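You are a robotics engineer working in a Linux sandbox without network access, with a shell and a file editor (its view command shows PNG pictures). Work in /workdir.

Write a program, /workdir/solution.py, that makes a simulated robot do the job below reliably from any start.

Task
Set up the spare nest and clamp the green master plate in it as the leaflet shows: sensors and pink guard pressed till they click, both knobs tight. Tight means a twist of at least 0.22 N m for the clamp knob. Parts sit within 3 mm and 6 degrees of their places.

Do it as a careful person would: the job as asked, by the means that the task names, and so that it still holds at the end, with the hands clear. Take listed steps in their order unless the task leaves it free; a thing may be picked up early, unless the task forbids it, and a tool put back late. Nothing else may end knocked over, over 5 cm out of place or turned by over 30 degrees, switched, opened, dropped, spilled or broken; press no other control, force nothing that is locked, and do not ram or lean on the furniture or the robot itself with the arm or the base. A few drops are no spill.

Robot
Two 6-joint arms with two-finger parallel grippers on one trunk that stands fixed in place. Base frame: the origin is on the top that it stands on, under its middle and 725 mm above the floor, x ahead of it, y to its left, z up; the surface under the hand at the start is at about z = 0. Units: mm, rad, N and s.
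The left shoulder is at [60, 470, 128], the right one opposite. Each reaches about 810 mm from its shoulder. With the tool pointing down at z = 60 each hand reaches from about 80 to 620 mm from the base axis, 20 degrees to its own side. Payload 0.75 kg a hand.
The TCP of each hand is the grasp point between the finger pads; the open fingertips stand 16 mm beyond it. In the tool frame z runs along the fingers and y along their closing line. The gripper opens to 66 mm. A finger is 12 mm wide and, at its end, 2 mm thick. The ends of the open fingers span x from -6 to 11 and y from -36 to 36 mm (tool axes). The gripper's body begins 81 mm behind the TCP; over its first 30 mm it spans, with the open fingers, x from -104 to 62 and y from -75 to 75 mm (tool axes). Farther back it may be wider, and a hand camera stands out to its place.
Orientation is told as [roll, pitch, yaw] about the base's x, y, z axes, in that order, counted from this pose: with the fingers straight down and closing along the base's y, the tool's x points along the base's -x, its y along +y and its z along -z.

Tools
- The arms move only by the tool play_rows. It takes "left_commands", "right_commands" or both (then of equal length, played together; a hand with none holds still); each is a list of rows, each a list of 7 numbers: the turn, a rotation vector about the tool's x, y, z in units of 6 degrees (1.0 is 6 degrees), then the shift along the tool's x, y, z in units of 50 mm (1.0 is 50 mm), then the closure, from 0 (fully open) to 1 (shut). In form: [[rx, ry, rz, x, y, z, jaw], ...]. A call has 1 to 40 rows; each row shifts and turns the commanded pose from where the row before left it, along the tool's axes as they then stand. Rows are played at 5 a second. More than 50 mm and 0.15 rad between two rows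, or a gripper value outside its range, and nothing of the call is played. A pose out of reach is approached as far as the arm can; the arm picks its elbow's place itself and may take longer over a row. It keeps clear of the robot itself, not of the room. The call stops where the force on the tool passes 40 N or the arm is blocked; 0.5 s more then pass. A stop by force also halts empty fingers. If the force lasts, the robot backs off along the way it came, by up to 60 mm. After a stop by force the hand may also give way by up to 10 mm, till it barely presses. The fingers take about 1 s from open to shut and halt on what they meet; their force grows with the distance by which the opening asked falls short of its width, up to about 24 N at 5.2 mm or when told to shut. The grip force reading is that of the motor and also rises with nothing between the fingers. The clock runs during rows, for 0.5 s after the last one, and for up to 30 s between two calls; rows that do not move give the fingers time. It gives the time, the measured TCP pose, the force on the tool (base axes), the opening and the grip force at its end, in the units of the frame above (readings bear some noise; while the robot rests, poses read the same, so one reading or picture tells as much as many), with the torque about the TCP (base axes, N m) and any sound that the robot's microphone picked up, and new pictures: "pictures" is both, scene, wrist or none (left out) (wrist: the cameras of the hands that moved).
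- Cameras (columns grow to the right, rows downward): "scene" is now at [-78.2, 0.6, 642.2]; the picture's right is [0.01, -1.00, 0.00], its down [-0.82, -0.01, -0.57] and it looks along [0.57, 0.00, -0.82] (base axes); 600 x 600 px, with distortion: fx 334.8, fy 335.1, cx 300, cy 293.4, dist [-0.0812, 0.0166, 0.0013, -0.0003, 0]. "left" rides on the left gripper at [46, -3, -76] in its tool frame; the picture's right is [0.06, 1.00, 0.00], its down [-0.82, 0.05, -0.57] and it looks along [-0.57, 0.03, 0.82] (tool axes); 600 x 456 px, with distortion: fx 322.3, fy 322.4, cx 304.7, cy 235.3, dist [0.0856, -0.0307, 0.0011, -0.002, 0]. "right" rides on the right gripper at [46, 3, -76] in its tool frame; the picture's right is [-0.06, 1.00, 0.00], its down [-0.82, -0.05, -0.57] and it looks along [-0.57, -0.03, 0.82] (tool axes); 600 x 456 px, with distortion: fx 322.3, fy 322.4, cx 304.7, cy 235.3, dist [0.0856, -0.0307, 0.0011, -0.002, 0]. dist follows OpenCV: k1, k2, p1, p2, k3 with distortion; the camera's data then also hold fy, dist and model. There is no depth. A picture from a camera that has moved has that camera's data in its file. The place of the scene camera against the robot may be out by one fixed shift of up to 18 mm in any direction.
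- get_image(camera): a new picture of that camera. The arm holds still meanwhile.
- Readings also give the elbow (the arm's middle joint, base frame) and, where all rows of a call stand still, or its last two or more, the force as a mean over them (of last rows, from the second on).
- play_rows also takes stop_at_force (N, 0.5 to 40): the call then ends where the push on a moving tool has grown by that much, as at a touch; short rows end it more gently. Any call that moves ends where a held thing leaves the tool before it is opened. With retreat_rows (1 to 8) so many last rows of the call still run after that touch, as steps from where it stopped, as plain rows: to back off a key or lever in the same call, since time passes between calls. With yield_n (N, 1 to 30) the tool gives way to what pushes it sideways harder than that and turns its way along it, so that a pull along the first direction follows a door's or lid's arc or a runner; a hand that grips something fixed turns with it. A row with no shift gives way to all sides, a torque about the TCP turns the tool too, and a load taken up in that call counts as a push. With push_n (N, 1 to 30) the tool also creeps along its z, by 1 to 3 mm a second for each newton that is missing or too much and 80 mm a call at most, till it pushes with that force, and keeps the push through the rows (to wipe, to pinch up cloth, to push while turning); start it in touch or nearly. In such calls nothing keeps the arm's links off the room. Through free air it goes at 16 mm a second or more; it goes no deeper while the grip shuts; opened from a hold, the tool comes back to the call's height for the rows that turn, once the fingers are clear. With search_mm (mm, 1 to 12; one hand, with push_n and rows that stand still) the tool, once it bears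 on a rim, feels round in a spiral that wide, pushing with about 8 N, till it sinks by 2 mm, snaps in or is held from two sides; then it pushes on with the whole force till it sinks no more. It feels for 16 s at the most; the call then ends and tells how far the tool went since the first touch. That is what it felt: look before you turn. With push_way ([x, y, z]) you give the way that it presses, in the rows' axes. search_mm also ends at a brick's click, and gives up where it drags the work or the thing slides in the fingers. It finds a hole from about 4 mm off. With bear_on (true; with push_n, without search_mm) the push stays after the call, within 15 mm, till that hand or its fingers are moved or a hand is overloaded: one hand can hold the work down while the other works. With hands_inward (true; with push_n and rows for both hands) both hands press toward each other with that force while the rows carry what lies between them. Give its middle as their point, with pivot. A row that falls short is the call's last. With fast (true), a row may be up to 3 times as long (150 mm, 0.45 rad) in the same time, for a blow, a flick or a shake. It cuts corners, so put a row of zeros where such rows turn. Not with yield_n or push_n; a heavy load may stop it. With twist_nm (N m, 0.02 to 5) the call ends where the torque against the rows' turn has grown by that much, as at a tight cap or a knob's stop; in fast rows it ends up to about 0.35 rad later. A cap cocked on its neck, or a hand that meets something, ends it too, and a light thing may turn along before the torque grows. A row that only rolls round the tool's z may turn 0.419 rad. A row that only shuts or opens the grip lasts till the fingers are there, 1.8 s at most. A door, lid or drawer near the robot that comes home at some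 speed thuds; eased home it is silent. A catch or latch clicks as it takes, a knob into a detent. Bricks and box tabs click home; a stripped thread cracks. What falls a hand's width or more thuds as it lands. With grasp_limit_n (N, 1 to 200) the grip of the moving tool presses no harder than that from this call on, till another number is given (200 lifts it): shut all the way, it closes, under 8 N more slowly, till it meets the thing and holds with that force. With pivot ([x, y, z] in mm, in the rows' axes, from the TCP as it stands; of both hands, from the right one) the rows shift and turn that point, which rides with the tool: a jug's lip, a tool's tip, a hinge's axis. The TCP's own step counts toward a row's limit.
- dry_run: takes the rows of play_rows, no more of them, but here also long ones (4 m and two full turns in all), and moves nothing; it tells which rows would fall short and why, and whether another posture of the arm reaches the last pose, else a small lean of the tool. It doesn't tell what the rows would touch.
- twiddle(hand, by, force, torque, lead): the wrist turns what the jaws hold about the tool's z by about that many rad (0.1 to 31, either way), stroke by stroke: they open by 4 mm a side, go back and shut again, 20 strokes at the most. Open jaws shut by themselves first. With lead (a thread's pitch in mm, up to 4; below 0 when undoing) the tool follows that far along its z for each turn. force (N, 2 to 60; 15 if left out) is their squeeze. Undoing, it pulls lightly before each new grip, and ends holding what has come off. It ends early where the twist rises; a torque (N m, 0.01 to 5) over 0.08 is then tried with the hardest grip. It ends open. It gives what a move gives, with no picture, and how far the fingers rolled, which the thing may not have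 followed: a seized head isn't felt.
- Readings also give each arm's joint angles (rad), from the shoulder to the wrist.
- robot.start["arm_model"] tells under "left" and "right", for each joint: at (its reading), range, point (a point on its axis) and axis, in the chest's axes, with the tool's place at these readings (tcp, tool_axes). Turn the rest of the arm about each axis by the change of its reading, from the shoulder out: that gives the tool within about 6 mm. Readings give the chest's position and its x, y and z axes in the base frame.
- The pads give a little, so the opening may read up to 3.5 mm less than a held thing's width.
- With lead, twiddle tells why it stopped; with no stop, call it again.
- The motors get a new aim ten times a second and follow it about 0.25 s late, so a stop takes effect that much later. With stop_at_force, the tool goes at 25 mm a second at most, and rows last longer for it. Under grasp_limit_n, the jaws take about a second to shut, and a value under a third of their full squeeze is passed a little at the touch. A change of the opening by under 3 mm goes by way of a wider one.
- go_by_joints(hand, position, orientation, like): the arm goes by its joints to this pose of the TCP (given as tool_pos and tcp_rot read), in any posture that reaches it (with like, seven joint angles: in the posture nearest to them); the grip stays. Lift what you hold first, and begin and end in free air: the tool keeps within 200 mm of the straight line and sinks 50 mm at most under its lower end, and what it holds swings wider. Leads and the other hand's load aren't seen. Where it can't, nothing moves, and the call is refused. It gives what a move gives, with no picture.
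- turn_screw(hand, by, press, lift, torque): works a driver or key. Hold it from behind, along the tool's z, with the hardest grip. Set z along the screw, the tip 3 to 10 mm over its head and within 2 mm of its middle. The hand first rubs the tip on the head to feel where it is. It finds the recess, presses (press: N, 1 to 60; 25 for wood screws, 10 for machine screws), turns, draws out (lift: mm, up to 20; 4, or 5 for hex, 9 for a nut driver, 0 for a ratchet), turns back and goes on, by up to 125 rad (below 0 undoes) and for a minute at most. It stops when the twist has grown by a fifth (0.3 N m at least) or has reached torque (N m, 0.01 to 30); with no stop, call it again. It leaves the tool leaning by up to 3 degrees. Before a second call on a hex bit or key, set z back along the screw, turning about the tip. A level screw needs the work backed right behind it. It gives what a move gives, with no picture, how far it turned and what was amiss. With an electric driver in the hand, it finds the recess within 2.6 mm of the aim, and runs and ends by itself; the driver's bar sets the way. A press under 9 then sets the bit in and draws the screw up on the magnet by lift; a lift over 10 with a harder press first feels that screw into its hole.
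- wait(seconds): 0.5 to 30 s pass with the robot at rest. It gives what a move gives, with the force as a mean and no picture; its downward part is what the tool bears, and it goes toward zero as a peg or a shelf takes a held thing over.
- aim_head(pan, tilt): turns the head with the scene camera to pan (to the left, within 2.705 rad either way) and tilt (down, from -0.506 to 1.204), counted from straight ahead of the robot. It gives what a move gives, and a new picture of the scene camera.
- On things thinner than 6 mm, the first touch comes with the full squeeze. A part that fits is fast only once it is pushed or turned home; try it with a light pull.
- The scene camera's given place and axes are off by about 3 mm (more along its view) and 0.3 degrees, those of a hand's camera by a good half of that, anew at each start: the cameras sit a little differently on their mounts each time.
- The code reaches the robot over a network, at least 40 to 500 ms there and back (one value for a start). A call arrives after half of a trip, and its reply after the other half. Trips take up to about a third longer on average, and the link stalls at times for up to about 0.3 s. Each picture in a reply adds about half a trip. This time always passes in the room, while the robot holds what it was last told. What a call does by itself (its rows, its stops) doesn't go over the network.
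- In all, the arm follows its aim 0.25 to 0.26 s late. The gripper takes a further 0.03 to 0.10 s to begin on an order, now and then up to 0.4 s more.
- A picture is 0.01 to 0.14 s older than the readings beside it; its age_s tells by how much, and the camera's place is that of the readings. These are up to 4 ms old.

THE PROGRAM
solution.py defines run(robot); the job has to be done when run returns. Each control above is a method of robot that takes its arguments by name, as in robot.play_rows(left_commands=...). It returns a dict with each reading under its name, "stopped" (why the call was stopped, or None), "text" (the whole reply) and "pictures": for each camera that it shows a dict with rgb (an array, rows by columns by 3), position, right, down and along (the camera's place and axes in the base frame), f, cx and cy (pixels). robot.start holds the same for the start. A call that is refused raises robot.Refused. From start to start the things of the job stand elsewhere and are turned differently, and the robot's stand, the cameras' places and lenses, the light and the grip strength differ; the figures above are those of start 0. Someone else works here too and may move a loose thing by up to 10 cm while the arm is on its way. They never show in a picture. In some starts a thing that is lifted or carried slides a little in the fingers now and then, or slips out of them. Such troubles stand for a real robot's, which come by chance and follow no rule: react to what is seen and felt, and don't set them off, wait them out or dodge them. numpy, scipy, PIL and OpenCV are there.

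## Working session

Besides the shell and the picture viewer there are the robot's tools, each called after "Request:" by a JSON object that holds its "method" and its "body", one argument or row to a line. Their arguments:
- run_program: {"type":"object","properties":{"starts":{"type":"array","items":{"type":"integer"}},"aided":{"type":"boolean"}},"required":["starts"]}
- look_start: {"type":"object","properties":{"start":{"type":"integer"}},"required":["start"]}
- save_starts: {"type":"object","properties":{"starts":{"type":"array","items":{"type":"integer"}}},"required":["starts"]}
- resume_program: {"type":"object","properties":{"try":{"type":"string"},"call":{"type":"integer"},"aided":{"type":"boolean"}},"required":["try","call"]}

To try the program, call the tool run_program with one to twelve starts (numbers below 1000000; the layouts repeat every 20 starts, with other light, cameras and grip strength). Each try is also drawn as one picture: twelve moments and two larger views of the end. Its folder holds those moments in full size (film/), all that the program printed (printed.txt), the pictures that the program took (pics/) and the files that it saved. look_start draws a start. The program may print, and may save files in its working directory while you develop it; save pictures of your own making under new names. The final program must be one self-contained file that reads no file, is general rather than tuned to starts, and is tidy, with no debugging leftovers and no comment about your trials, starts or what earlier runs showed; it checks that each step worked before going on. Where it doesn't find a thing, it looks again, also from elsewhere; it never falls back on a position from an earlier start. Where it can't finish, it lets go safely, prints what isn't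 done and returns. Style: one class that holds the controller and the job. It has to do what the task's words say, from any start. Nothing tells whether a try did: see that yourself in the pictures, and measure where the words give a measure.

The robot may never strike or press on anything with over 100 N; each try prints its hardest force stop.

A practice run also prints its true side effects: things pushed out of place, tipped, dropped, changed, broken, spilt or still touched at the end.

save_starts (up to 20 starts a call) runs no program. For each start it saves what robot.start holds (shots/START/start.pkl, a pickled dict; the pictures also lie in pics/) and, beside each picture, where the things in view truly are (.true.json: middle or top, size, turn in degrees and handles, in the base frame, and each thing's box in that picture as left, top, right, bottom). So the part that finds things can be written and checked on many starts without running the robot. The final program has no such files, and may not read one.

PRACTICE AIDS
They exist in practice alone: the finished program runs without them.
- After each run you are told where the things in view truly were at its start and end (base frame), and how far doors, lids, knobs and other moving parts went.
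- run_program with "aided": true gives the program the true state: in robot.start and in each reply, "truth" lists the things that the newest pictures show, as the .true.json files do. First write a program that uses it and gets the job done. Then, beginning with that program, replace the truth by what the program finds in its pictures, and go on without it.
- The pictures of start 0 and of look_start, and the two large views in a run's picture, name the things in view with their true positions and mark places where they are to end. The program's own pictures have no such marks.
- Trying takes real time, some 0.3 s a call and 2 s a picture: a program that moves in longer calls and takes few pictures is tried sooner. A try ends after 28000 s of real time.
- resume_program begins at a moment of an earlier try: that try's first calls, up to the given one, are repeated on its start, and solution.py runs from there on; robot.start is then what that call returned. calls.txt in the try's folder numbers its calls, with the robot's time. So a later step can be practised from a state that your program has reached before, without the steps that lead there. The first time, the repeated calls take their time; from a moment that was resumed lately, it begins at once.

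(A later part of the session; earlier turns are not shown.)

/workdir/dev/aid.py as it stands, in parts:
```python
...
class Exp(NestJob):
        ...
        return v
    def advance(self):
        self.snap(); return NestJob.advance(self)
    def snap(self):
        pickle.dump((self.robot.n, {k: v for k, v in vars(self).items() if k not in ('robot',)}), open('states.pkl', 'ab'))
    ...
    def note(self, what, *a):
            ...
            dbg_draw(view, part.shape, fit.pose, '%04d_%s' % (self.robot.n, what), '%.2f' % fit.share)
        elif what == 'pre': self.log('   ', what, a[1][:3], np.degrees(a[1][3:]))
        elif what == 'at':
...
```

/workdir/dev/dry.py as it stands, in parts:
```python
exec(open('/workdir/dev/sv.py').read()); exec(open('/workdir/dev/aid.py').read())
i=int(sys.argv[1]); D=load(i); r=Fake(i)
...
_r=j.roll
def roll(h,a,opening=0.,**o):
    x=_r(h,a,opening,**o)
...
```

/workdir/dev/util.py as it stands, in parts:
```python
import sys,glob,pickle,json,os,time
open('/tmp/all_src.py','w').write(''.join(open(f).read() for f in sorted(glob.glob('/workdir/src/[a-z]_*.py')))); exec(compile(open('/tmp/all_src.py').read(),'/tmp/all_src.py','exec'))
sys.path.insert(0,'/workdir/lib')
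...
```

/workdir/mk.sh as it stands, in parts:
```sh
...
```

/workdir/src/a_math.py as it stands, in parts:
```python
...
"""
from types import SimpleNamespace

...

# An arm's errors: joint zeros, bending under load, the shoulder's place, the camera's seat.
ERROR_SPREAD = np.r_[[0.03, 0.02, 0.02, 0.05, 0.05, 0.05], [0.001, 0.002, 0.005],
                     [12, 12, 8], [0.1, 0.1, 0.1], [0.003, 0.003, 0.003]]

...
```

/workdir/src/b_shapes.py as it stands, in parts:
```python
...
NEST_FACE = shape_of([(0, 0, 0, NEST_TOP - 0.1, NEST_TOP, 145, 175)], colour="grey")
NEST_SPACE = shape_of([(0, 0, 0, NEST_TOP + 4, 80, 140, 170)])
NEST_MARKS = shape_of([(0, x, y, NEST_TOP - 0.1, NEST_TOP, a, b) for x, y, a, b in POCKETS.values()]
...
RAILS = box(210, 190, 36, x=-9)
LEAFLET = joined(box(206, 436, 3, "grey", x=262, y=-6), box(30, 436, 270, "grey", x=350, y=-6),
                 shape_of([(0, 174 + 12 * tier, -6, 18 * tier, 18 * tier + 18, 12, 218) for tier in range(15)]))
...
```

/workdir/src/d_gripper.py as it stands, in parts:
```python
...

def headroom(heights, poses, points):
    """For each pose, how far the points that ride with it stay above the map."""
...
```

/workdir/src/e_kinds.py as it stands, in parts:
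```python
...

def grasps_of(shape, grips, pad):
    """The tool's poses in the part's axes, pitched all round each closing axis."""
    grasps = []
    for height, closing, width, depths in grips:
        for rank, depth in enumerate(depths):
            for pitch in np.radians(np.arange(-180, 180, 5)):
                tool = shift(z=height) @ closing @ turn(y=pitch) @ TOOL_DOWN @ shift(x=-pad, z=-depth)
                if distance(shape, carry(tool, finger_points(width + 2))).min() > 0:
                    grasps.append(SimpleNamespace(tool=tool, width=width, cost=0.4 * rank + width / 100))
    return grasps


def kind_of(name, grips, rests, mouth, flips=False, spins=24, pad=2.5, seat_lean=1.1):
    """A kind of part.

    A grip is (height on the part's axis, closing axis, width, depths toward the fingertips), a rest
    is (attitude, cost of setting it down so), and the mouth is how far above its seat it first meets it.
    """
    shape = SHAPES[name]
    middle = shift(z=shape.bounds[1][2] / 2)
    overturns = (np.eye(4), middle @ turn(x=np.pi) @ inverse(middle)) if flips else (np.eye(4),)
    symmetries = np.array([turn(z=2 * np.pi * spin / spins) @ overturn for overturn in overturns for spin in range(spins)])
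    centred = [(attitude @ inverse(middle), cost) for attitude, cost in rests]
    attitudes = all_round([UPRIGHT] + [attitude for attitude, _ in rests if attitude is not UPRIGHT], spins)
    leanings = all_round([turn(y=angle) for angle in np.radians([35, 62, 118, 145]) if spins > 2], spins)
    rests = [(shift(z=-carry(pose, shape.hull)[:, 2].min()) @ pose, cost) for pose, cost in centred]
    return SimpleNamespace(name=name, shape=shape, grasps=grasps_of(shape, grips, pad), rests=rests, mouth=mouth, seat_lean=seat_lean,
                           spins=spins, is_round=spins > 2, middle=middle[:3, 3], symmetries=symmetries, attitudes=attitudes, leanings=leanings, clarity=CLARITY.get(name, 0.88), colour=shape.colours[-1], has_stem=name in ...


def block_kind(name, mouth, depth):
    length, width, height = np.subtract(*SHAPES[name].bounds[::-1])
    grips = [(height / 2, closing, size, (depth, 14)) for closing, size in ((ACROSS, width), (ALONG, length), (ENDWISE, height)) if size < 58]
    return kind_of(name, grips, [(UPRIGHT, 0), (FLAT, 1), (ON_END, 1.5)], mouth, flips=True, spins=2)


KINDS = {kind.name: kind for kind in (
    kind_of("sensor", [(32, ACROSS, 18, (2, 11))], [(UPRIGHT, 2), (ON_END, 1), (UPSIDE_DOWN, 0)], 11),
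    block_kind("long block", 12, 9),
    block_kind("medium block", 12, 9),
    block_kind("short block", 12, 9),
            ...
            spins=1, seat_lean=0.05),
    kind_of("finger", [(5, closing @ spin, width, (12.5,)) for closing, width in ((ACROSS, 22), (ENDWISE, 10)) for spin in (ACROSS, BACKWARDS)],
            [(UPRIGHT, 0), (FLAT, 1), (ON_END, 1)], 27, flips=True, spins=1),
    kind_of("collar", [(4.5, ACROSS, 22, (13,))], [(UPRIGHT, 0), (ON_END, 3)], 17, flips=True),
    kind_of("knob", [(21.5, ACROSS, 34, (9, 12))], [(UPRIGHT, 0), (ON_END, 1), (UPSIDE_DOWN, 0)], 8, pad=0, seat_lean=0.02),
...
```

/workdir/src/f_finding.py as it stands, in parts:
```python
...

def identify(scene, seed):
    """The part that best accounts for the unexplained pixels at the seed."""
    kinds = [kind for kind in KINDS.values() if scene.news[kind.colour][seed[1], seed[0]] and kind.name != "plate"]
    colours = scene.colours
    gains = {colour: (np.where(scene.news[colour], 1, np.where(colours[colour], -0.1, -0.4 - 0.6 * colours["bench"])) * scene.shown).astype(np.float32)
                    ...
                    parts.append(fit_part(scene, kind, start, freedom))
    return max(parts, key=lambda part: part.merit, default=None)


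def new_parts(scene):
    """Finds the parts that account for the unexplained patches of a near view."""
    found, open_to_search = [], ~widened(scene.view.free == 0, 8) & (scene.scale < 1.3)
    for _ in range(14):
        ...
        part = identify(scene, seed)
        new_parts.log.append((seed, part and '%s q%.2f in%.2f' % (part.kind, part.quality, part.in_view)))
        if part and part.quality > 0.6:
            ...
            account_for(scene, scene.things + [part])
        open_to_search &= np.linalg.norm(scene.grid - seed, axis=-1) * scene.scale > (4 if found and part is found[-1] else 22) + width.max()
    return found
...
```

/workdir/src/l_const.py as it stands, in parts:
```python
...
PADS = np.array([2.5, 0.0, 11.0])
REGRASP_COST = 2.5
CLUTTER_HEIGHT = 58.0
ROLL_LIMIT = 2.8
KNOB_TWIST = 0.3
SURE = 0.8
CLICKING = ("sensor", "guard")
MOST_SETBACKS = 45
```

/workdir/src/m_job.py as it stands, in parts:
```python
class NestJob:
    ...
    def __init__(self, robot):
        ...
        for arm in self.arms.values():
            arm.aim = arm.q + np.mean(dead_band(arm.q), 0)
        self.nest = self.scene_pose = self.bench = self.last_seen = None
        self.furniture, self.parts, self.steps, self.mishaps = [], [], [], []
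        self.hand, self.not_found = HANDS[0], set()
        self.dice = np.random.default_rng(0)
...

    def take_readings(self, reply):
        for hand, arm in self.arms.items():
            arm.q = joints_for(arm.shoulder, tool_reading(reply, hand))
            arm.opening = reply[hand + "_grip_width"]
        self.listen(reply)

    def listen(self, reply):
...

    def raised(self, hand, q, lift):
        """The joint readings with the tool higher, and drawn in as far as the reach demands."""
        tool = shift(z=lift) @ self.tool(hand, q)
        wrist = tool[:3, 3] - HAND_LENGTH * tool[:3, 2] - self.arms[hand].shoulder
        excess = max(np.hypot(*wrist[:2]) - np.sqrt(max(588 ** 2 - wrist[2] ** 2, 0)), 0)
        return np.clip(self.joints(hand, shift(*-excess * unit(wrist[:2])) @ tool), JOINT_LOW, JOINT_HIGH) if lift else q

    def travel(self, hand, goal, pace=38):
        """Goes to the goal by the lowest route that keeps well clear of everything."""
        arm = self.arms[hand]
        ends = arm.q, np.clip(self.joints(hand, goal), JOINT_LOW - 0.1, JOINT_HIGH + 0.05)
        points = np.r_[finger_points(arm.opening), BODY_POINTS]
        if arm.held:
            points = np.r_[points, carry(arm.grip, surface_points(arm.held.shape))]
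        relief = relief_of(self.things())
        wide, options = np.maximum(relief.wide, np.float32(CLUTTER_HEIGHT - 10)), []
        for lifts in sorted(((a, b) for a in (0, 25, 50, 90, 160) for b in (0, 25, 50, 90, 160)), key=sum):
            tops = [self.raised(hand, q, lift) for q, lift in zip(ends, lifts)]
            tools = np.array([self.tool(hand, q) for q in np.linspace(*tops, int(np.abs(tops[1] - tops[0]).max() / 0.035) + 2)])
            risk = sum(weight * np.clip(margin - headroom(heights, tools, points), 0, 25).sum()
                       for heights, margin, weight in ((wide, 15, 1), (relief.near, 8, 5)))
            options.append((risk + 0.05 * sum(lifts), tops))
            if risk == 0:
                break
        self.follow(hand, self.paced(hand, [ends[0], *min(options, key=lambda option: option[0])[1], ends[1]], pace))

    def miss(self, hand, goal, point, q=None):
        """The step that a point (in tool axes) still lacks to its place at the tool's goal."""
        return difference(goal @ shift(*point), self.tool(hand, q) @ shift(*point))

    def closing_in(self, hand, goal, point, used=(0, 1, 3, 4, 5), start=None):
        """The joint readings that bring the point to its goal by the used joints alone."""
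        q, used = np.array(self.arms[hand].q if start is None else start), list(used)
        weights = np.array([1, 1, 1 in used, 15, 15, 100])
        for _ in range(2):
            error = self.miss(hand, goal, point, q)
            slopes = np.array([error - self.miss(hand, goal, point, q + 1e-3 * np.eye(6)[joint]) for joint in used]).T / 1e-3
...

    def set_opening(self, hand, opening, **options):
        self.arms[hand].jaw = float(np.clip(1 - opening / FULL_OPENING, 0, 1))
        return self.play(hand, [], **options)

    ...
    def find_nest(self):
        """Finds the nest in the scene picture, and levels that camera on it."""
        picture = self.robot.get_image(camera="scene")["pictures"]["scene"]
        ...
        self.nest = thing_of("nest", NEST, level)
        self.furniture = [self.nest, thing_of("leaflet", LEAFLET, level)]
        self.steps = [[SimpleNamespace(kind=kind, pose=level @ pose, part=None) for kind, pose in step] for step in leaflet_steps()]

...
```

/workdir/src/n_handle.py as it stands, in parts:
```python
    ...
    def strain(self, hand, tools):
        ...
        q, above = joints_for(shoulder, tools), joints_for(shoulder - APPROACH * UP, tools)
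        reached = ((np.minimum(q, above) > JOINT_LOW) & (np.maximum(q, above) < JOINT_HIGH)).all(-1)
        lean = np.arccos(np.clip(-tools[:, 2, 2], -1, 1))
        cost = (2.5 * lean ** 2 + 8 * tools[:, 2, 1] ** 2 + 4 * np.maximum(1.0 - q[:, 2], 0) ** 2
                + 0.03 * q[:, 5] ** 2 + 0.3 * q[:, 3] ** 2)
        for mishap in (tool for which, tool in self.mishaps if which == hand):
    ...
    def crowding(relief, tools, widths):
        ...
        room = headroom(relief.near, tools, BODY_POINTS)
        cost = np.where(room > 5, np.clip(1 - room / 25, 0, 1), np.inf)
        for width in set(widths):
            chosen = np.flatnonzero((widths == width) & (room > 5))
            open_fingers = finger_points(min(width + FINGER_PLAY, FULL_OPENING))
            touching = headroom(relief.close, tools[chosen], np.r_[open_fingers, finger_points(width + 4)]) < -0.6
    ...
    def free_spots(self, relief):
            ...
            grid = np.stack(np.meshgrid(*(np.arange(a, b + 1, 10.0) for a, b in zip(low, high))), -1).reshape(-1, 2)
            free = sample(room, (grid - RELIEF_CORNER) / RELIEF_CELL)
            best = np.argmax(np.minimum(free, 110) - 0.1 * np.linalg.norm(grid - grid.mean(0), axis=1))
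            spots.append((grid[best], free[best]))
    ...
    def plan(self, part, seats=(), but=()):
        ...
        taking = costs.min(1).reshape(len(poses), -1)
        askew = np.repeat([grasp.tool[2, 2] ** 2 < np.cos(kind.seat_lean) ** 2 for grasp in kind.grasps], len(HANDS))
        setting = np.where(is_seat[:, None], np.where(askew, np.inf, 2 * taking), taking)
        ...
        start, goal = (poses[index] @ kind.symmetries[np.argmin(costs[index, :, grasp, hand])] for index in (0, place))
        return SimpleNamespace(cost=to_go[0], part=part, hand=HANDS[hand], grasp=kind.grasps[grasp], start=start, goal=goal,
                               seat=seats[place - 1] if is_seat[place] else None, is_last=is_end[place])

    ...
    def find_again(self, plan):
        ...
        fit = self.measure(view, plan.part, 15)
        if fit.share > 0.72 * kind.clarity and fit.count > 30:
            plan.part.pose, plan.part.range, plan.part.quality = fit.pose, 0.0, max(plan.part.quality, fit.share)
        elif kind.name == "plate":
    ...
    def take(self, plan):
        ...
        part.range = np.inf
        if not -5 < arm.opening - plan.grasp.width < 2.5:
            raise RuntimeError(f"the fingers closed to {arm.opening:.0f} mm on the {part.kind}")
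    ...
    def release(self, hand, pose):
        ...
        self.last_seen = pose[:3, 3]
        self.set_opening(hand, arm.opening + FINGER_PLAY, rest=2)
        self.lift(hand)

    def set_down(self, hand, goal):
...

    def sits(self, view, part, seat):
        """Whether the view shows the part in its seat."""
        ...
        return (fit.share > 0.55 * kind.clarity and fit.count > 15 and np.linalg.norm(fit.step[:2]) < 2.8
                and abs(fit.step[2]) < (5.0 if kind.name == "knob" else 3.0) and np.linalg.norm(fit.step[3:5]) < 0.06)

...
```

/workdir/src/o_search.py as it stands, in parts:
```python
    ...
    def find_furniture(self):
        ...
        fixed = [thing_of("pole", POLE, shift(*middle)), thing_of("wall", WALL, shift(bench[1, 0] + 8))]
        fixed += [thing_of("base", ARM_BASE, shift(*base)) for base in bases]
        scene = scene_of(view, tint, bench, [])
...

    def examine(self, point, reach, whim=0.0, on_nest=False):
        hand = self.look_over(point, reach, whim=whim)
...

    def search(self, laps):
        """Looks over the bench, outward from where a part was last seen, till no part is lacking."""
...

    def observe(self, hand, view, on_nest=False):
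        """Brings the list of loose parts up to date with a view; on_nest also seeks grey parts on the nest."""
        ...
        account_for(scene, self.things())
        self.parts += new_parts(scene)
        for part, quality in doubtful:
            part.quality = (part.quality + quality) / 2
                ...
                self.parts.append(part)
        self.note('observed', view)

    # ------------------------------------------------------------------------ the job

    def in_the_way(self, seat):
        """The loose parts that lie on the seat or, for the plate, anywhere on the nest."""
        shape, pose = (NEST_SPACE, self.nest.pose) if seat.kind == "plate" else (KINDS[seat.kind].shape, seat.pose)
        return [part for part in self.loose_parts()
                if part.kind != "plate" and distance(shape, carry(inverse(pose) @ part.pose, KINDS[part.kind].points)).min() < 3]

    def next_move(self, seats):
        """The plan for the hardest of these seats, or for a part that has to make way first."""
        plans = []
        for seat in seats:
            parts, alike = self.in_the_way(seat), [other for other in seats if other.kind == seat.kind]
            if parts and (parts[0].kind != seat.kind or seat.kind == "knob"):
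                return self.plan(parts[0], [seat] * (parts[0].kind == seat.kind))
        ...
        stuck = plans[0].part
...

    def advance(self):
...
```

```bash
cd /workdir; cp -r src /workdir/tmp/src_019; cat > dev/ed.py <<'E'
def sub(f, a, b):
    p='/workdir/src/'+f+'.py' if '/' not in f else '/workdir/'+f; s=open(p).read()
    assert s.count(a)==1, (f, s.count(a), a[:60]); open(p,'w').write(s.replace(a,b))
def between(f, a, b, new):
    p='/workdir/src/'+f+'.py' if '/' not in f else '/workdir/'+f; s=open(p).read()
    assert s.count(a)==1, (f, s.count(a), a[:60]); i=s.index(a); k=s.index(b,i) if b else len(s); open(p,'w').write(s[:i]+new+s[k:])
E
cat > /tmp/e1.py <<'E'
import sys; sys.path.insert(0,'/workdir/dev')
from ed import *
between('b_shapes','LEAFLET = joined(','POLE =','''LEAFLET = joined(box(190, 424, 3, "grey", x=245), box(30, 424, 270, "grey", x=335),
                 shape_of([(0, 164 + 10.6 * tier, 0, 18 * tier, 18 * tier + 18, 10, 211) for tier in range(15)],
                          [line((153, -210, 6), (304, -210, 263), tone=DARKER), line((304, 210, 263), (153, 210, 6), tone=DARKER)]))
SILL_DEPTH, SILL_HEIGHT = 58.0, 272.0
''')
sub('d_gripper','''def headroom(heights, poses, points):''','''def sill_gap(front, tools):
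    """For each tool pose, how far the gripper stays from the window sill that juts out over the bench."""
    x, z = (tools[:, axis, :3] @ BODY_POINTS.T + tools[:, axis, 3:] for axis in (0, 2))
    return np.maximum(front - x, SILL_HEIGHT - z).min(1)


def headroom(heights, poses, points):''')
between('e_kinds','def grasps_of(','KINDS =','''def grasps_of(shape, grips, pad):
    """The tool's poses in the part's axes, pitched all round each closing axis.

    A part that is too long to be gripped lengthwise can also be gripped at a skew, to reach farther.
    """
    grasps, is_long = [], np.ptp(shape.bounds, axis=0)[0] > FULL_OPENING
    for height, closing, width, depths in grips:
        for skew in (0, -0.6, 0.6) if is_long and abs(closing[1, 1]) > 0.9 else (0,):
            gap = round((width + 11 * abs(np.sin(skew))) / np.cos(skew))
            for (rank, depth), pitch in product(enumerate(depths), np.radians(np.arange(-180, 180, 10 if skew else 5))):
                tool = shift(z=height) @ closing @ turn(z=skew) @ turn(y=pitch) @ TOOL_DOWN @ shift(x=-pad, z=-depth)
                if distance(shape, carry(tool, finger_points(gap + 2 + 10 * abs(skew)))).min() > 0:
                    grasps.append(SimpleNamespace(tool=tool, width=gap, least=width, is_skew=bool(skew),
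                                                  cost=0.4 * rank + width / 100 + 10 * abs(skew)))
    return grasps


def kind_of(name, grips, rests, mouth, flips=False, spins=24, pad=2.5, seat_lean=1.1):
    """A kind of part.

    A grip is (height on the part's axis, closing axis, width, depths toward the fingertips), a rest
    is (attitude, cost of setting it down so), and the mouth is how far above its seat it first meets it.
    """
    shape = SHAPES[name]
    middle = shift(z=shape.bounds[1][2] / 2)
    overturns = (np.eye(4), middle @ turn(x=np.pi) @ inverse(middle)) if flips else (np.eye(4),)
    centred = [(attitude @ inverse(middle), cost) for attitude, cost in rests]
    return SimpleNamespace(
        name=name, shape=shape, points=surface_points(shape), middle=middle[:3, 3], colour=shape.colours[-1],
        clarity=CLARITY.get(name, 0.88), has_stem=name in ("sensor", "pin", "post"), spins=spins, is_round=spins > 2,
        symmetries=np.array([turn(z=2 * np.pi * spin / spins) @ overturn for overturn in overturns for spin in range(spins)]),
        attitudes=all_round([UPRIGHT] + [attitude for attitude, _ in rests if attitude is not UPRIGHT], spins),
        leanings=all_round([turn(y=angle) for angle in np.radians([35, 62, 118, 145]) if spins > 2], spins),
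        rests=[(shift(z=-carry(pose, shape.hull)[:, 2].min()) @ pose, cost) for pose, cost in centred],
        grasps=grasps_of(shape, grips, pad), mouth=mouth, seat_lean=seat_lean)


def block_kind(name, mouth, depth):
    length, width, height = np.subtract(*SHAPES[name].bounds[::-1])
    sizes = (ACROSS, width), (ALONG, length), (ENDWISE, height)
    grips = [(height / 2, closing, size, (depth, 14)) for closing, size in sizes if size < 58]
    return kind_of(name, grips, [(UPRIGHT, 0), (FLAT, 1), (ON_END, 1.5)], mouth, flips=True, spins=2)


''')
sub('e_kinds','width, (12.5,))','width, (12.5, 14.5))')
sub('e_kinds','22, (13,))]','22, (13, 14.7))]')
sub('a_math','from types import','from itertools import product\nfrom types import')
sub('b_shapes','NEST_SPACE = shape_of([(0, 0, 0, NEST_TOP + 4, 80, 140, 170)])','PLATE_SPACE = shape_of([(0, 0, 0, NEST_TOP + 4, 80, 140, 170), (0, -185, 94, 0, 80, 50, 48)])')
sub('l_const','MOST_SETBACKS = 45\n','MOST_SETBACKS = 45\nTIME_LIMIT = 3600.0\n')

# ---- m_job
sub('m_job','''        self.hand, self.not_found = HANDS[0], set()''','''        self.hand, self.not_found, self.sill = HANDS[0], set(), np.inf''')
sub('m_job','''            arm.opening = reply[hand + "_grip_width"]
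''','''            arm.opening = reply[hand + "_grip_width"]
        self.has_time = reply["time_s"] < TIME_LIMIT
''')
sub('m_job','''            arm.aim = arm.q + np.mean(dead_band(arm.q), 0)
        self.nest =''','''            arm.aim = at_ease(arm.q)
        self.nest =''')
sub('m_job','''arm.aim = arm.q + np.mean(dead_band(arm.q), 0)''','''arm.aim = at_ease(arm.q)''')
sub('a_math','''

# An arm's errors''','''

def at_ease(q):
    """The command under which the arm stays at these joint angles and presses on nothing."""
    return q + np.mean(dead_band(q), 0)


# An arm's errors''')
between('m_job','    def raised(','    def miss(','''    def raised(self, hand, q, lift):
        """The joint readings with the tool higher, and drawn in as far as the sill and the reach demand."""
        tool = shift(z=lift) @ self.tool(hand, q)
        while sill_gap(self.sill, tool[None])[0] < 12:
            tool = shift(x=-10) @ tool
        wrist = tool[:3, 3] - HAND_LENGTH * tool[:3, 2] - self.arms[hand].shoulder
        excess = max(np.hypot(*wrist[:2]) - np.sqrt(max(588 ** 2 - wrist[2] ** 2, 0)), 0)
        return np.clip(self.joints(hand, shift(*-excess * unit(wrist[:2])) @ tool), JOINT_LOW, JOINT_HIGH) if lift else q

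    def swept(self, hand, start, end):
        """The tool's poses on the way between two sets of joint readings."""
        return np.array([self.tool(hand, q) for q in np.linspace(start, end, int(np.abs(end - start).max() / 0.035) + 2)])

    def travel(self, hand, goal, pace=38):
        """Goes to the goal by the lowest route that keeps well clear of everything."""
        arm = self.arms[hand]
        ends = arm.q, np.clip(self.joints(hand, goal), JOINT_LOW - 0.1, JOINT_HIGH + 0.05)
        points = np.r_[finger_points(arm.opening), BODY_POINTS]
        if arm.held:
            points = np.r_[points, carry(arm.grip, surface_points(arm.held.shape))]
        relief = relief_of(self.things())
        wide, options = np.maximum(relief.wide, np.float32(CLUTTER_HEIGHT - 10)), []
        for lifts in sorted(product((0, 25, 50, 90, 160), repeat=2), key=sum):
            route = [ends[0], *(self.raised(hand, q, lift) for q, lift in zip(ends, lifts)), ends[1]]
            rising, crossing, sinking = (self.swept(hand, *leg) for leg in zip(route, route[1:]))
            gaps = [(headroom(wide, crossing, points), 15, 1), (headroom(relief.near, crossing, points), 8, 5),
                    (headroom(relief.core, np.r_[rising, sinking], points), -3, 5),
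                    (sill_gap(self.sill, np.r_[rising, crossing, sinking]), 10, 10)]
            risk = sum(weight * np.clip(margin - gap, 0, 25).sum() for gap, margin, weight in gaps)
            options.append((risk + 0.05 * sum(lifts), route))
            if risk == 0:
                break
        self.note('risk', min(option[0] for option in options))
        self.follow(hand, self.paced(hand, min(options, key=lambda option: option[0])[1], pace))

''')
sub('m_job','''        self.furniture = [self.nest, thing_of("leaflet", LEAFLET, level)]
''','''        leaflet = best_fit([seen_from(view, self.scene_pose)], shape_of(marks=[LEAFLET.creases]), level, [0.5, 60, 0.5] + [1e-3] * 3,
                           level[:3, 3], (), (0, span(90, 1.5), 0, 0, 0, 0), reaches=(2, 1.5))
        self.note('large', view, leaflet)
        self.furniture = [self.nest, thing_of("leaflet", LEAFLET, leaflet.pose if leaflet.share > 0.45 else level)]
''')
sub('m_job','''"""Finds the nest in the scene picture, and levels that camera on it."""''','''"""Finds the nest and the leaflet in the scene picture, and levels that camera on the nest."""''')

# ---- n_handle
sub('n_handle','''(np.maximum(q, above) < JOINT_HIGH)).all(-1)
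''','''(np.maximum(q, above) < JOINT_HIGH)).all(-1)
        at_back = reached & (tools[:, 0, 3] > self.sill - 250)
        reached[at_back] = sill_gap(self.sill, shift(z=APPROACH) @ tools[at_back]) > 12
''')
sub('n_handle','''        cost = np.where(room > 5, np.clip(1 - room / 25, 0, 1), np.inf)
        for width in set(widths):
            chosen = np.flatnonzero((widths == width) & (room > 5))
''','''        cost = np.clip(1 - room / 25, 0, 1)
        cost[room < 5] = np.where(headroom(relief.close, tools[room < 5], BODY_POINTS) > 4, TIGHT_COST, np.inf)
        for width in set(widths):
            chosen = np.flatnonzero((widths == width) & np.isfinite(cost))
''')
sub('l_const','REGRASP_COST = 2.5\n','REGRASP_COST = 2.5\nTIGHT_COST = 8.0\n')
sub('n_handle','''            free = sample(room, (grid - RELIEF_CORNER) / RELIEF_CELL)
''','''            free = np.minimum(sample(room, (grid - RELIEF_CORNER) / RELIEF_CELL),
                              distance(PLATE_SPACE, carry(inverse(self.nest.pose), np.c_[grid, np.ones(len(grid))])))
''')
sub('n_handle','''askew = np.repeat([grasp.tool[2, 2] ** 2 <''','''askew = np.repeat([grasp.is_skew or grasp.tool[2, 2] ** 2 <''')
sub('n_handle','''                               seat=seats[place - 1] if is_seat[place] else None, is_last=is_end[place])''',
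 '''                               seats=seats, seat=seats[place - 1] if is_seat[place] else None, is_last=is_end[place])''')
sub('n_handle','''        if fit.share > 0.72 * kind.clarity and fit.count > 30:
''','''        if fit.share > (0.58 if np.linalg.norm(fit.step[:3]) < 3 else 0.72) * kind.clarity and fit.count > 28:
''')
sub('n_handle','''        if not -5 < arm.opening - plan.grasp.width < 2.5:''','''        if not plan.grasp.least - 5 < arm.opening < plan.grasp.width + 2.5 + 6 * plan.grasp.is_skew:''')
sub('n_handle','''        self.set_opening(hand, arm.opening + FINGER_PLAY, rest=2)
        self.lift(hand)
''','''        self.set_opening(hand, arm.opening + FINGER_PLAY, [at_ease(arm.q)], rest=4)
        self.lift(hand)
''')
sub('m_job','''    def set_opening(self, hand, opening, **options):''','''    def set_opening(self, hand, opening, aims=(), **options):''')
sub('m_job','''        return self.play(hand, [], **options)''','''        return self.play(hand, aims, **options)''')
sub('n_handle','''                arm.aim = arm.q + np.mean(dead_band(arm.q), 0)
                self.note('at', 'pressed''','''                arm.aim = at_ease(arm.q)
                self.note('at', 'pressed''')
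between('n_handle','    def roll(','    def sits(','''    def roll(self, hand, angle, opening=0.0, pace=0.41, **options):
        """Sets the fingers and rolls the wrist to this angle; gives the reason of a stop, or an empty text."""
        arm = self.arms[hand]
        jaw, count = float(1 - opening / FULL_OPENING), int(abs(angle - arm.aim[5]) / pace) + 1
        rows = [[0, 0, float((angle - arm.aim[5]) / count / np.radians(6)), 0, 0, 0, jaw]] * count
        reply = self.robot.play_rows(**{hand + "_commands": [[0.0] * 6 + [jaw]] * (jaw != arm.jaw) + rows}, **options)
        self.take_readings(reply)
        arm.jaw, arm.aim = jaw, at_ease(arm.q) if reply["stopped"] else np.r_[arm.aim[:5], angle]
        return reply["stopped"] or ""

    def start_thread(self, hand, tool, foot):
        """Turns the knob that bears on its stud; tells whether it then resists the turn or a light pull."""
        arm = self.arms[hand]
        if self.roll(hand, ROLL_LIMIT, twist_nm=KNOB_TWIST):
            return True
        self.note('at', 'started', hand, tool, foot)
        before = self.tool(hand)
        self.follow(hand, np.linspace(arm.q, self.joints(hand, shift(z=11) @ before), 4)[1:], in_touch=True)
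        self.play(hand, [], rest=2)
        self.note('at', 'pulled', hand, tool, foot)
        return self.tool(hand)[2, 3] - before[2, 3] < 6

    def tighten(self, hand, seat):
        """Screws the started knob down, stroke by stroke, till the twist stops a fast stroke and then a slow one."""
        arm = self.arms[hand]
        knob, arm.held, is_down = arm.held, None, False
        knob.pose = seat.pose
        self.play(hand, [at_ease(arm.q)])
        for _ in range(16):
            self.roll(hand, 0.0 if is_down else -ROLL_LIMIT, opening=48)
            centred = shift(*seat.pose[:3, 3] + KNOB_GRIP * UP) @ turn(z=heading(self.tool(hand) @ TOOL_DOWN)) @ TOOL_DOWN
            if np.linalg.norm(self.miss(hand, centred, (0, 0, 0))[:3] * [1, 1, 0.5]) > 3:
                self.glide(hand, centred)
            start = arm.q[5]
            angle, pace = (0.6, 0.025) if is_down else (ROLL_LIMIT, 0.41)
            is_tight = "torque" in self.roll(hand, angle, pace=pace, twist_nm=KNOB_TWIST)
            self.note('stroke', hand, seat, start, is_tight)
            if arm.opening < 20:
                break
            if is_down and is_tight:
                arm.held = knob
                return
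            is_down = is_tight
        raise RuntimeError("the knob did not get tight")

''')
sub('l_const','KNOB_TWIST = 0.3\n','KNOB_TWIST = 0.3\nKNOB_GRIP = 31.0\n')
sub('n_handle','''abs(fit.step[2]) < (5.0 if kind.name == "knob" else 3.0)''','''abs(fit.step[2]) < 3.0''')

# ---- finding
sub('f_finding','''def identify(scene, seed):
    """The part that best accounts for the unexplained pixels at the seed."""
    kinds = [kind for kind in KINDS.values() if scene.news[kind.colour][seed[1], seed[0]] and kind.name != "plate"]
''','''def identify(scene, seed, odds):
    """The part that best accounts for the unexplained pixels at the seed, given the odds for each kind."""
    kinds = [KINDS[name] for name in odds if scene.news[KINDS[name].colour][seed[1], seed[0]]]
''')
sub('f_finding','''key=lambda part: part.merit, default=None)''','''key=lambda part: part.merit * odds[part.kind], default=None)''')
between('f_finding','def new_parts(','        new_parts.log.append','''def widest_patch(scene, kinds, allowed):
    """The middle pixel and half width of an unexplained patch that could be a part of one of these kinds."""
    for colour in PART_COLOURS:
        if any(KINDS[name].colour == colour for name in kinds):
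            widths = cv2.distanceTransform((scene.news[colour] & allowed).astype(np.uint8), cv2.DIST_L2, 3) * scene.scale
            if widths.max() > PART_COLOURS[colour]:
                return scene.grid.reshape(-1, 2)[widths.argmax()], widths.max()
    return None, 0.0


def new_parts(scene, odds):
    """Finds the parts that account for the unexplained patches of a near view."""
    found, open_to_search = [], ~widened(scene.view.free == 0, 8) & (scene.scale < 1.3)
    for _ in range(14):
        seed, width = widest_patch(scene, odds, open_to_search)
        if not width:
            break
        part = identify(scene, seed, odds)
''')
sub('f_finding','''else 22) + width.max()''','''else 22) + width''')

# ---- search
sub('o_search','''        fixed += [thing_of("base"''','''        self.sill = bench[1, 0] + 8 - SILL_DEPTH
        fixed += [thing_of("base"''')
between('o_search','    def search(self','    def observe(','''    def surplus(self):
        """The kinds of which more parts are known than seats are open."""
        wanted = [seat.kind for seat in self.open_seats()]
        return {part.kind for part in self.loose_parts() if len(self.loose_parts(part.kind)) > wanted.count(part.kind)}

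    def unexplained_spots(self):
        """Where the scene camera shows something that no known thing accounts for, and that could be a lacking part."""
        view, tint = self.overview()
        scene = scene_of(view, tint, self.bench, [])
        allowed = scene.over_bench
        for _ in range(14):
            account_for(scene, self.things())
            seed, width = widest_patch(scene, self.lacking(0), allowed)
            if not width:
                break
            allowed = allowed & (np.linalg.norm(scene.grid - seed, axis=-1) * scene.scale > 45)
            yield at_height(view, [seed], 15)[0] * [1, 1, 0]

    def doubtful_spots(self):
        """Where a part is not known for sure, or could be a lacking part of the same colour."""
        examined = []
        for _ in range(14):
            colours = {KINDS[kind].colour for kind in self.lacking(0)}
            middles = [carry(part.pose, KINDS[part.kind].middle) for part in self.loose_parts()
                       if part.quality <= SURE or part.kind in self.surplus() and KINDS[part.kind].colour in colours]
            middles = [middle for middle in middles if all(np.linalg.norm(middle - point) > 25 for point in examined)]
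            examined += middles[:1]
            yield from middles[:1]

    def all_spots(self):
        """A grid over the bench, outward from where a part was last seen."""
        corner = self.last_seen[:2] + self.dice.uniform(-85, 85, 2)
        grid = np.stack(np.meshgrid(corner[0] + span(680, 170), corner[1] + span(1190, 170)), -1).reshape(-1, 2)
        grid = grid[((grid > self.bench[0] - 20) & (grid < self.bench[1] + 20)).all(1)].clip(self.bench[0] + 80, self.bench[1] - 80)
        yield from sorted(np.c_[grid, np.zeros(len(grid))], key=lambda point: np.linalg.norm(point - self.last_seen))

    def search(self, laps):
        """Looks over the bench, at the likely spots first and from new sides in each lap, till no part is lacking."""
        for lap in range(laps):
            spots = chain([self.last_seen * [1, 1, 0]], self.unexplained_spots(), self.all_spots() if lap % 2 else ())
            while self.lacking(0) and self.has_time and (point := next(spots, None)) is not None:
                self.examine(point, 280 if lap % 4 < 2 else 230, whim=min(lap, 1))
            for point in self.doubtful_spots():
                self.examine(point, 190, whim=min(lap, 1))
            if not self.lacking(0) or not self.has_time:
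                return
            for part in self.loose_parts():
                part.range = np.inf

''')
sub('a_math','from itertools import product','from itertools import chain, product')
between('o_search','    def examine(self','    def surplus(','''    def examine(self, point, reach, whim=0.0):
        hand = self.look_over(point, reach, whim=whim)
        if hand:
            self.observe(hand, self.look(hand), on_nest=distance(NEST, carry(inverse(self.nest.pose), point)) < 40)

''')
sub('o_search','''        self.parts += new_parts(scene)
''','''        self.parts += new_parts(scene, {seat.kind: 1.0 if seat.kind in self.lacking() else 0.5
                                        for seat in self.open_seats() if seat.kind != "plate"})
''')
sub('o_search','''        self.note('observed', view)
''','''        for part in sorted(self.loose_parts(), key=lambda part: part.quality):
            if part.quality <= SURE and part.kind in self.surplus() - self.lacking():
                self.forget(part)
        self.note('observed', view)
''')
between('o_search','    def in_the_way(','    def advance(','''    def in_the_way(self, seat):
        """The loose parts that lie on the seat or, for the plate, where it would cover them."""
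        shape, pose = (PLATE_SPACE, self.nest.pose) if seat.kind == "plate" else (KINDS[seat.kind].shape, seat.pose)
        return [part for part in self.loose_parts()
                if part.kind != "plate" and distance(shape, carry(inverse(pose) @ part.pose, KINDS[part.kind].points)).min() < 3]

    def next_move(self, seats):
        """The plan for the hardest of these seats, or for a part that has to make way first."""
        plans = []
        for seat in seats:
            parts, alike = self.in_the_way(seat), [other for other in seats if other.kind == seat.kind]
            if parts and (parts[0].kind != seat.kind or seat.kind == "knob"):
                return self.with_room(self.plan(parts[0], [seat] * (parts[0].kind == seat.kind)))
            spare = [other for other in alike if other is not seat and seat.kind in ("pin", "post") and not self.in_the_way(other)]
            parts = parts or sorted(self.loose_parts(seat.kind), key=lambda part: -part.quality)[:len(alike)]
            plans.append(min((self.plan(part, [seat, *spare]) for part in parts), key=lambda plan: plan.cost))
        return self.with_room(max(plans, key=lambda plan: plan.cost if plan.first_cost < TIGHT_COST else -plan.cost))

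    def with_room(self, plan):
        """The plan itself or, where loose parts hem its part in, a plan that takes one of those away."""
        if plan.first_cost < TIGHT_COST:
            return plan
        others = sorted((part for part in self.loose_parts() if part is not plan.part and part.kind != "plate"),
                        key=lambda part: np.linalg.norm(part.pose[:3, 3] - plan.part.pose[:3, 3]))
        for count, other in enumerate(others[:6], 1):
            if self.plan(plan.part, plan.seats, others[:count]).first_cost < TIGHT_COST:
                return min(plan, self.plan(other), key=lambda option: option.first_cost)
        return plan

''')
sub('n_handle','''        return SimpleNamespace(cost=to_go[0], part=part, hand=HANDS[hand], grasp=kind.grasps[grasp], start=start, goal=goal,
''','''        return SimpleNamespace(cost=to_go[0], first_cost=taking[0, choice] if np.isfinite(to_go[0]) else np.inf,
                               part=part, hand=HANDS[hand], grasp=kind.grasps[grasp], start=start, goal=goal,
''')
sub('o_search','''200, whim=1.0, on_nest=True)''','''200, whim=1.0)''')
sub('o_search','''                    going_on = self.advance()
''','''                    going_on = self.has_time and self.advance()
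''')
sub('dev/aid.py','''    def snap(self):''','''    def take_readings(self, reply):
        NestJob.take_readings(self, reply); self.has_time &= getattr(self.robot, 'n', 0) < 1000
    def snap(self):''')
sub('dev/aid.py','''        elif what == 'pre':''','''        elif what == 'risk':
            if a[0] > 60: self.log('    risk %.0f' % a[0])
        elif what == 'pre':''')
E
python /tmp/e1.py && ./mk.sh dev/aid.py; grep -n "NEST_SPACE\|np.mean(dead" src/*; cat dev/dry.py
```

```text
src/a_math.py:119:    return q + np.mean(dead_band(q), 0)
exec(open('/workdir/dev/sv.py').read()); exec(open('/workdir/dev/aid.py').read())
i=int(sys.argv[1]); D=load(i); r=Fake(i)
os.makedirs('/tmp/dry',exist_ok=True); os.chdir('/tmp/dry'); os.system('rm -f *')
class R(Fake):
    def play_rows(s,**k):
        o=Fake.play_rows(s,**k)
        for h in HANDS:
            if j.arms[h].jaw==1 or k.get(h+'_commands',[[0]*7])[-1][6]==1: o[h+'_grip_width']=W[0]-1
        if 'push_n' in k: o['heard']=['snap']
        o['stopped']='torque' if 'twist_nm' in k else None; o['time_s']=s.rows*.2+s.n*.6; s.last=o
        return o
r=R(i); W=[0]; j=Exp(r); j.find_nest=lambda:0
j.nest=thing_of('nest',NEST,D.S['nest'].pose); j.scene_pose=D.S['scene_pose']; j.furniture=[j.nest,thing_of('leaflet',LEAFLET,j.nest.pose)]
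j.steps=[[SimpleNamespace(kind=k,pose=j.nest.pose@p,part=None) for k,p in st] for st in leaflet_steps()]
r.start['pictures']['scene']=D.scene; j.find_furniture()
for h in HANDS: j.arms[h].tint=np.median(np.concatenate([bench_tint(k.view,j.nest) for k in D.K if k.hand==h]),0)
for k in D.K: j.observe(k.hand,k.view)
j.observe=lambda *a:0
j.search(1)
def fit_shape(views,shape,expected,*a,**k): return SimpleNamespace(pose=expected,share=1.,count=100,step=np.zeros(6))
best_fit=fit_shape
dbg_draw=lambda *a:0; j.snap=lambda:0
_t=j.take
def take(p): W[0]=p.grasp.width; _t(p)
j.take=take; _s=j.start_thread; j.start_thread=lambda *a:_s(*a) or True
_r=j.roll
def roll(h,a,opening=0.,**o):
    x=_r(h,a,opening,**o)
    if o: j.arms[h].q[5]=0
    return x
j.roll=roll
t0=time.time(); j.run(); print('calls',r.n,'rows',r.rows,'cpu',time.time()-t0); os.system('egrep "PLAN|SETB" notes.txt | cut -c1-170')
```

```bash
cd /workdir; python - <<'E'
import sys; sys.path.insert(0,'dev')
from util import *
for t in truth(11)[:20:3]: print({k:v for k,v in t.items() if k!='box'})
E
cat > dev/dry.py <<'E'
exec(open('/workdir/dev/util.py').read()); exec(open('/workdir/dev/aid.py').read())
NAMES={'orange sensor':'sensor','nest pin':'pin','guide post':'post','clamp pillar':'pillar','clamp finger':'finger','brass collar':'collar','clamp knob':'knob','pink boss guard':'guard','long rest block':'long block','medium rest block':'medium block','short rest block':'short block'}
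W=[0]
class R(Fake):
    def play_rows(s,**k):
        o=Fake.play_rows(s,**k)
        for h in HANDS:
            if s.j.arms[h].jaw==1 and h+'_commands' not in k or k.get(h+'_commands',[[0]*7])[-1][6]==1: o[h+'_grip_width']=W[0]-1
        if 'push_n' in k: o['heard']=['snap']
        o['stopped']='torque' if 'twist_nm' in k else None; o['time_s']=s.rows*.2+s.n*.6; s.last=o
        return o
def setup(i):
    r=R(i); r.j=j=Exp(r); j.snap=lambda:0; j.find_nest(); j.find_furniture()
    for h in HANDS: j.arms[h].tint=np.zeros(3)
    off=j.nest.pose@shift(-400,0 if i==4 else -50); j.true=[]
    for t in truth(i):
        if t['name'] in NAMES:
            k=KINDS[NAMES[t['name']]]; c=t['centre']; z=c[2]-k.middle[2]; sz=t['size']
            yaw=np.radians(t.get('turn',t.get('turn_deg',0)) or 0)+(np.pi/2 if sz[1]>sz[0] else 0)
            p=off@shift(c[0],c[1],z if z>2 else 0)@turn(z=yaw)
            if z<-4: p=p@k.rests[1][0]
            j.true.append(thing_of(k.name,k.shape,p))
    return j,r
if __name__=='__main__':
  real=fit_shape,best_fit
  for i in map(int,sys.argv[1:]):
    os.makedirs(f'/tmp/dry{i}',exist_ok=True); os.chdir(f'/tmp/dry{i}'); os.system('rm -f *'); fit_shape,best_fit=real
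    j,r=setup(i); j.parts+=j.true
    while j.lacking(0):
        k=sorted(j.lacking(0))[0]; s=max(j.free_spots(relief_of(j.things())),key=lambda s:s[1]+(s[0][1]<-90)*40)[0]; j.parts.append(thing_of(k,SHAPES[k],shift(*s)))
    j.observe=lambda *a,**k:0; j.look=lambda h:SimpleNamespace(pose=j.tool(h))
    def fit_shape(views,shape,expected,*a,**k): return SimpleNamespace(pose=expected,share=1.,count=100,step=np.zeros(6))
    best_fit=fit_shape; dbg_draw=lambda *a:0
    _t=j.take
    def take(p): W[0]=p.grasp.width; j.log('  first %.1f'%p.first_cost,'SKEW'*p.grasp.is_skew,'TIGHT'*int(p.first_cost>8)); _t(p)
    j.take=take
    t0=time.time(); j.run(); print(i,'calls',r.n,'rows',r.rows,'cpu %.0f'%(time.time()-t0),'moves',open('notes.txt').read().count('PLAN'),flush=True)
E
(python dev/dry.py 0 1 4 5 > /tmp/d1.txt 2>&1 &  python dev/dry.py 9 10 11 13 > /tmp/d2.txt 2>&1; wait); cat /tmp/d1.txt /tmp/d2.txt | uniq -c | cut -c1-200
```

```text
{'name': 'nest pin', 'centre': [282.0, -229.0, 29.0], 'size': [27.0, 27.0, 58.0], 'yaw': -86.0, 'tilt': 0, 'foot_top_z': [0.0, 59.0]}
{'name': 'guide post', 'centre': [533.0, -311.0, 41.0], 'size': [16.0, 16.0, 71.0], 'yaw': -90.0, 'tilt': 0, 'foot_top_z': [5.0, 76.0]}
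{'name': 'medium rest block', 'centre': [207.0, -333.0, 25.0], 'size': [56.0, 18.0, 50.0], 'yaw': 139.0, 'tilt': 0, 'foot_top_z': [0.0, 50.0]}
{'name': 'clamp finger', 'centre': [675.0, -302.0, 5.0], 'size': [71.0, 22.0, 10.0], 'yaw': 67.0, 'tilt': 0, 'foot_top_z': [0.0, 10.0]}
{'name': 'clamp finger', 'centre': [401.0, -187.0, 5.0], 'size': [71.0, 22.0, 10.0], 'yaw': -119.0, 'tilt': 0, 'foot_top_z': [0.0, 10.0]}
{'name': 'orange sensor', 'centre': [407.0, -315.0, 23.0], 'size': [18.0, 18.0, 45.0], 'yaw': 72.0, 'tilt': 0, 'foot_top_z': [0.0, 45.0]}
      1 The nest is set up and the plate is clamped.
      1 0 calls 375 rows 3423 cpu 20 moves 26
     45 Setback: there is no way to move the sensor
      1 Not done: sensor, long block, medium block, short block, pin, pin, pin, post, post, pillar, pillar, plate, finger, finger, collar, collar, knob, knob, guard
      1 1 calls 111 rows 905 cpu 62 moves 1
     45 Setback: there is no way to move the plate
      1 Not done: plate, finger, finger, collar, collar, knob, knob, guard
      1 4 calls 275 rows 2589 cpu 22 moves 15
      1 The nest is set up and the plate is clamped.
      1 5 calls 372 rows 3406 cpu 18 moves 26
     45 Setback: there is no way to move the pin
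      1 Not done: pin, post, post, pillar, pillar, plate, finger, finger, collar, collar, knob, knob, guard
      1 9 calls 206 rows 1541 cpu 54 moves 8
      1 The nest is set up and the plate is clamped.
      1 10 calls 381 rows 3372 cpu 20 moves 27
      1 The nest is set up and the plate is clamped.
      1 11 calls 400 rows 3610 cpu 22 moves 28
     45 Setback: there is no way to move the pin
      1 Not done: pin, post, post, pillar, pillar, plate, finger, finger, collar, collar, knob, knob, guard
      1 13 calls 229 rows 1976 cpu 52 moves 10
```

```bash
cd /workdir; sed -i "s/yaw=np.radians(t.get('turn'.*/yaw=np.radians(t['yaw'])/" dev/dry.py; for i in 1 4 9 13; do echo == $i; grep -v " obs\|held\|nest nest\|sits\|measure\|above\|stirred\|pushed\|pressed\| pre " /tmp/dry$i/notes.txt | grep -m1 -B3 SETB | cut -c1-150; done; head -3 /tmp/dry4/notes.txt; python - <<'E'
import sys; sys.path.insert(0,'dev')
from util import *
for i in range(20):
  for t in truth(i):
    if t['tilt']>3 or t['foot_top_z'][0]>2 and 'post' not in t['name'] and 'plate' not in t['name']: print(i,t['name'],t['centre'],t['yaw'],t['tilt'],t['foot_top_z'])
print([t['centre'] for t in truth(1) if 'sensor' in t['name']])
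E
grep -h "PLAN post" /tmp/dry0/notes.txt; grep -c risk /tmp/dry*/notes.txt; grep -B1 "SKEW\|TIGHT" /tmp/dry*/notes.txt | cut -c1-150
```

```text
== 1
2 PLAN sensor right cost 1.1 lean 15 15 w 18 [ 380. -400.    0.] [439.  18.   5.] seat True t 0 cpu 24
2   first 0.3  
16 HEARD ['snap']
19 SETBACK there is no way to move the sensor [ 398.24 -131.3   116.15]
== 4
174   first 0.2  
192 PLAN pillar right cost 1.3 lean 5 5 w 24 [ 254. -529.    0.] [ 412. -159.   16.] seat True t 461 cpu 100
192   first 0.1  
212 SETBACK there is no way to move the plate [412.46 352.35 150.33]
== 9
85   first 0.2  
99 PLAN pin right cost 2.0 lean 15 15 w 15 [ 674. -327.    0.] [297.  70.   5.] seat True t 225 cpu 8
99   first 1.2  
114 SETBACK there is no way to move the pin [ 647.15 -220.95  100.41]
== 13
107   first 0.2  
121 PLAN pin left cost 0.3 lean 0 0 w 15 [170. 300.   0.] [282. -33.   5.] seat True t 286 cpu 109
121   first 0.1  
137 SETBACK there is no way to move the pin [ 455.36 -120.95  126.14]
1 large ('0.91', array([401.15, -14.11,  -2.2 ]))
1 large ('0.41', array([401.13,  16.51,   0.17]))
4 large ('0.76', array([ 507.98, -346.61,    0.94])) ('0.94', array([413.64, 314.93,  39.98]))
1 orange sensor [451.0, -143.0, 16.0] 177.0 60 [-5.0, 36.0]
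4 nest pin [532.0, -246.0, 34.0] 106.0 0 [5.0, 64.0]
7 nest pin [393.0, -355.0, 10.0] 97.0 100 [-13.0, 34.0]
13 nest pin [492.0, 112.0, 34.0] -29.0 0 [5.0, 64.0]
13 nest pin [521.0, -131.0, 21.0] 6.0 59 [-8.0, 49.0]
15 nest pin [210.0, 51.0, 10.0] -133.0 100 [-10.0, 31.0]
17 nest pin [602.0, -332.0, 10.0] 130.0 100 [-10.0, 31.0]
19 nest pin [475.0, -253.0, 34.0] -90.0 0 [5.0, 64.0]
[[451.0, -143.0, 16.0]]
136 PLAN post right cost 9.5 lean 30 30 w 16 [ 546. -374.    6.] [541.   5.   5.] seat False t 315 cpu 11
149 PLAN post left cost 3.4 lean 30 30 w 16 [541.   5.   5.] [541.  95.   5.] seat True t 345 cpu 11
163 PLAN post right cost 3.6 lean 30 30 w 16 [ 546. -316.    6.] [541.   5.   5.] seat True t 381 cpu 12
/tmp/dry/notes.txt:0
/tmp/dry0/notes.txt:0
/tmp/dry1/notes.txt:0
/tmp/dry10/notes.txt:3
/tmp/dry11/notes.txt:0
/tmp/dry13/notes.txt:2
/tmp/dry4/notes.txt:2
/tmp/dry5/notes.txt:2
/tmp/dry9/notes.txt:0
```

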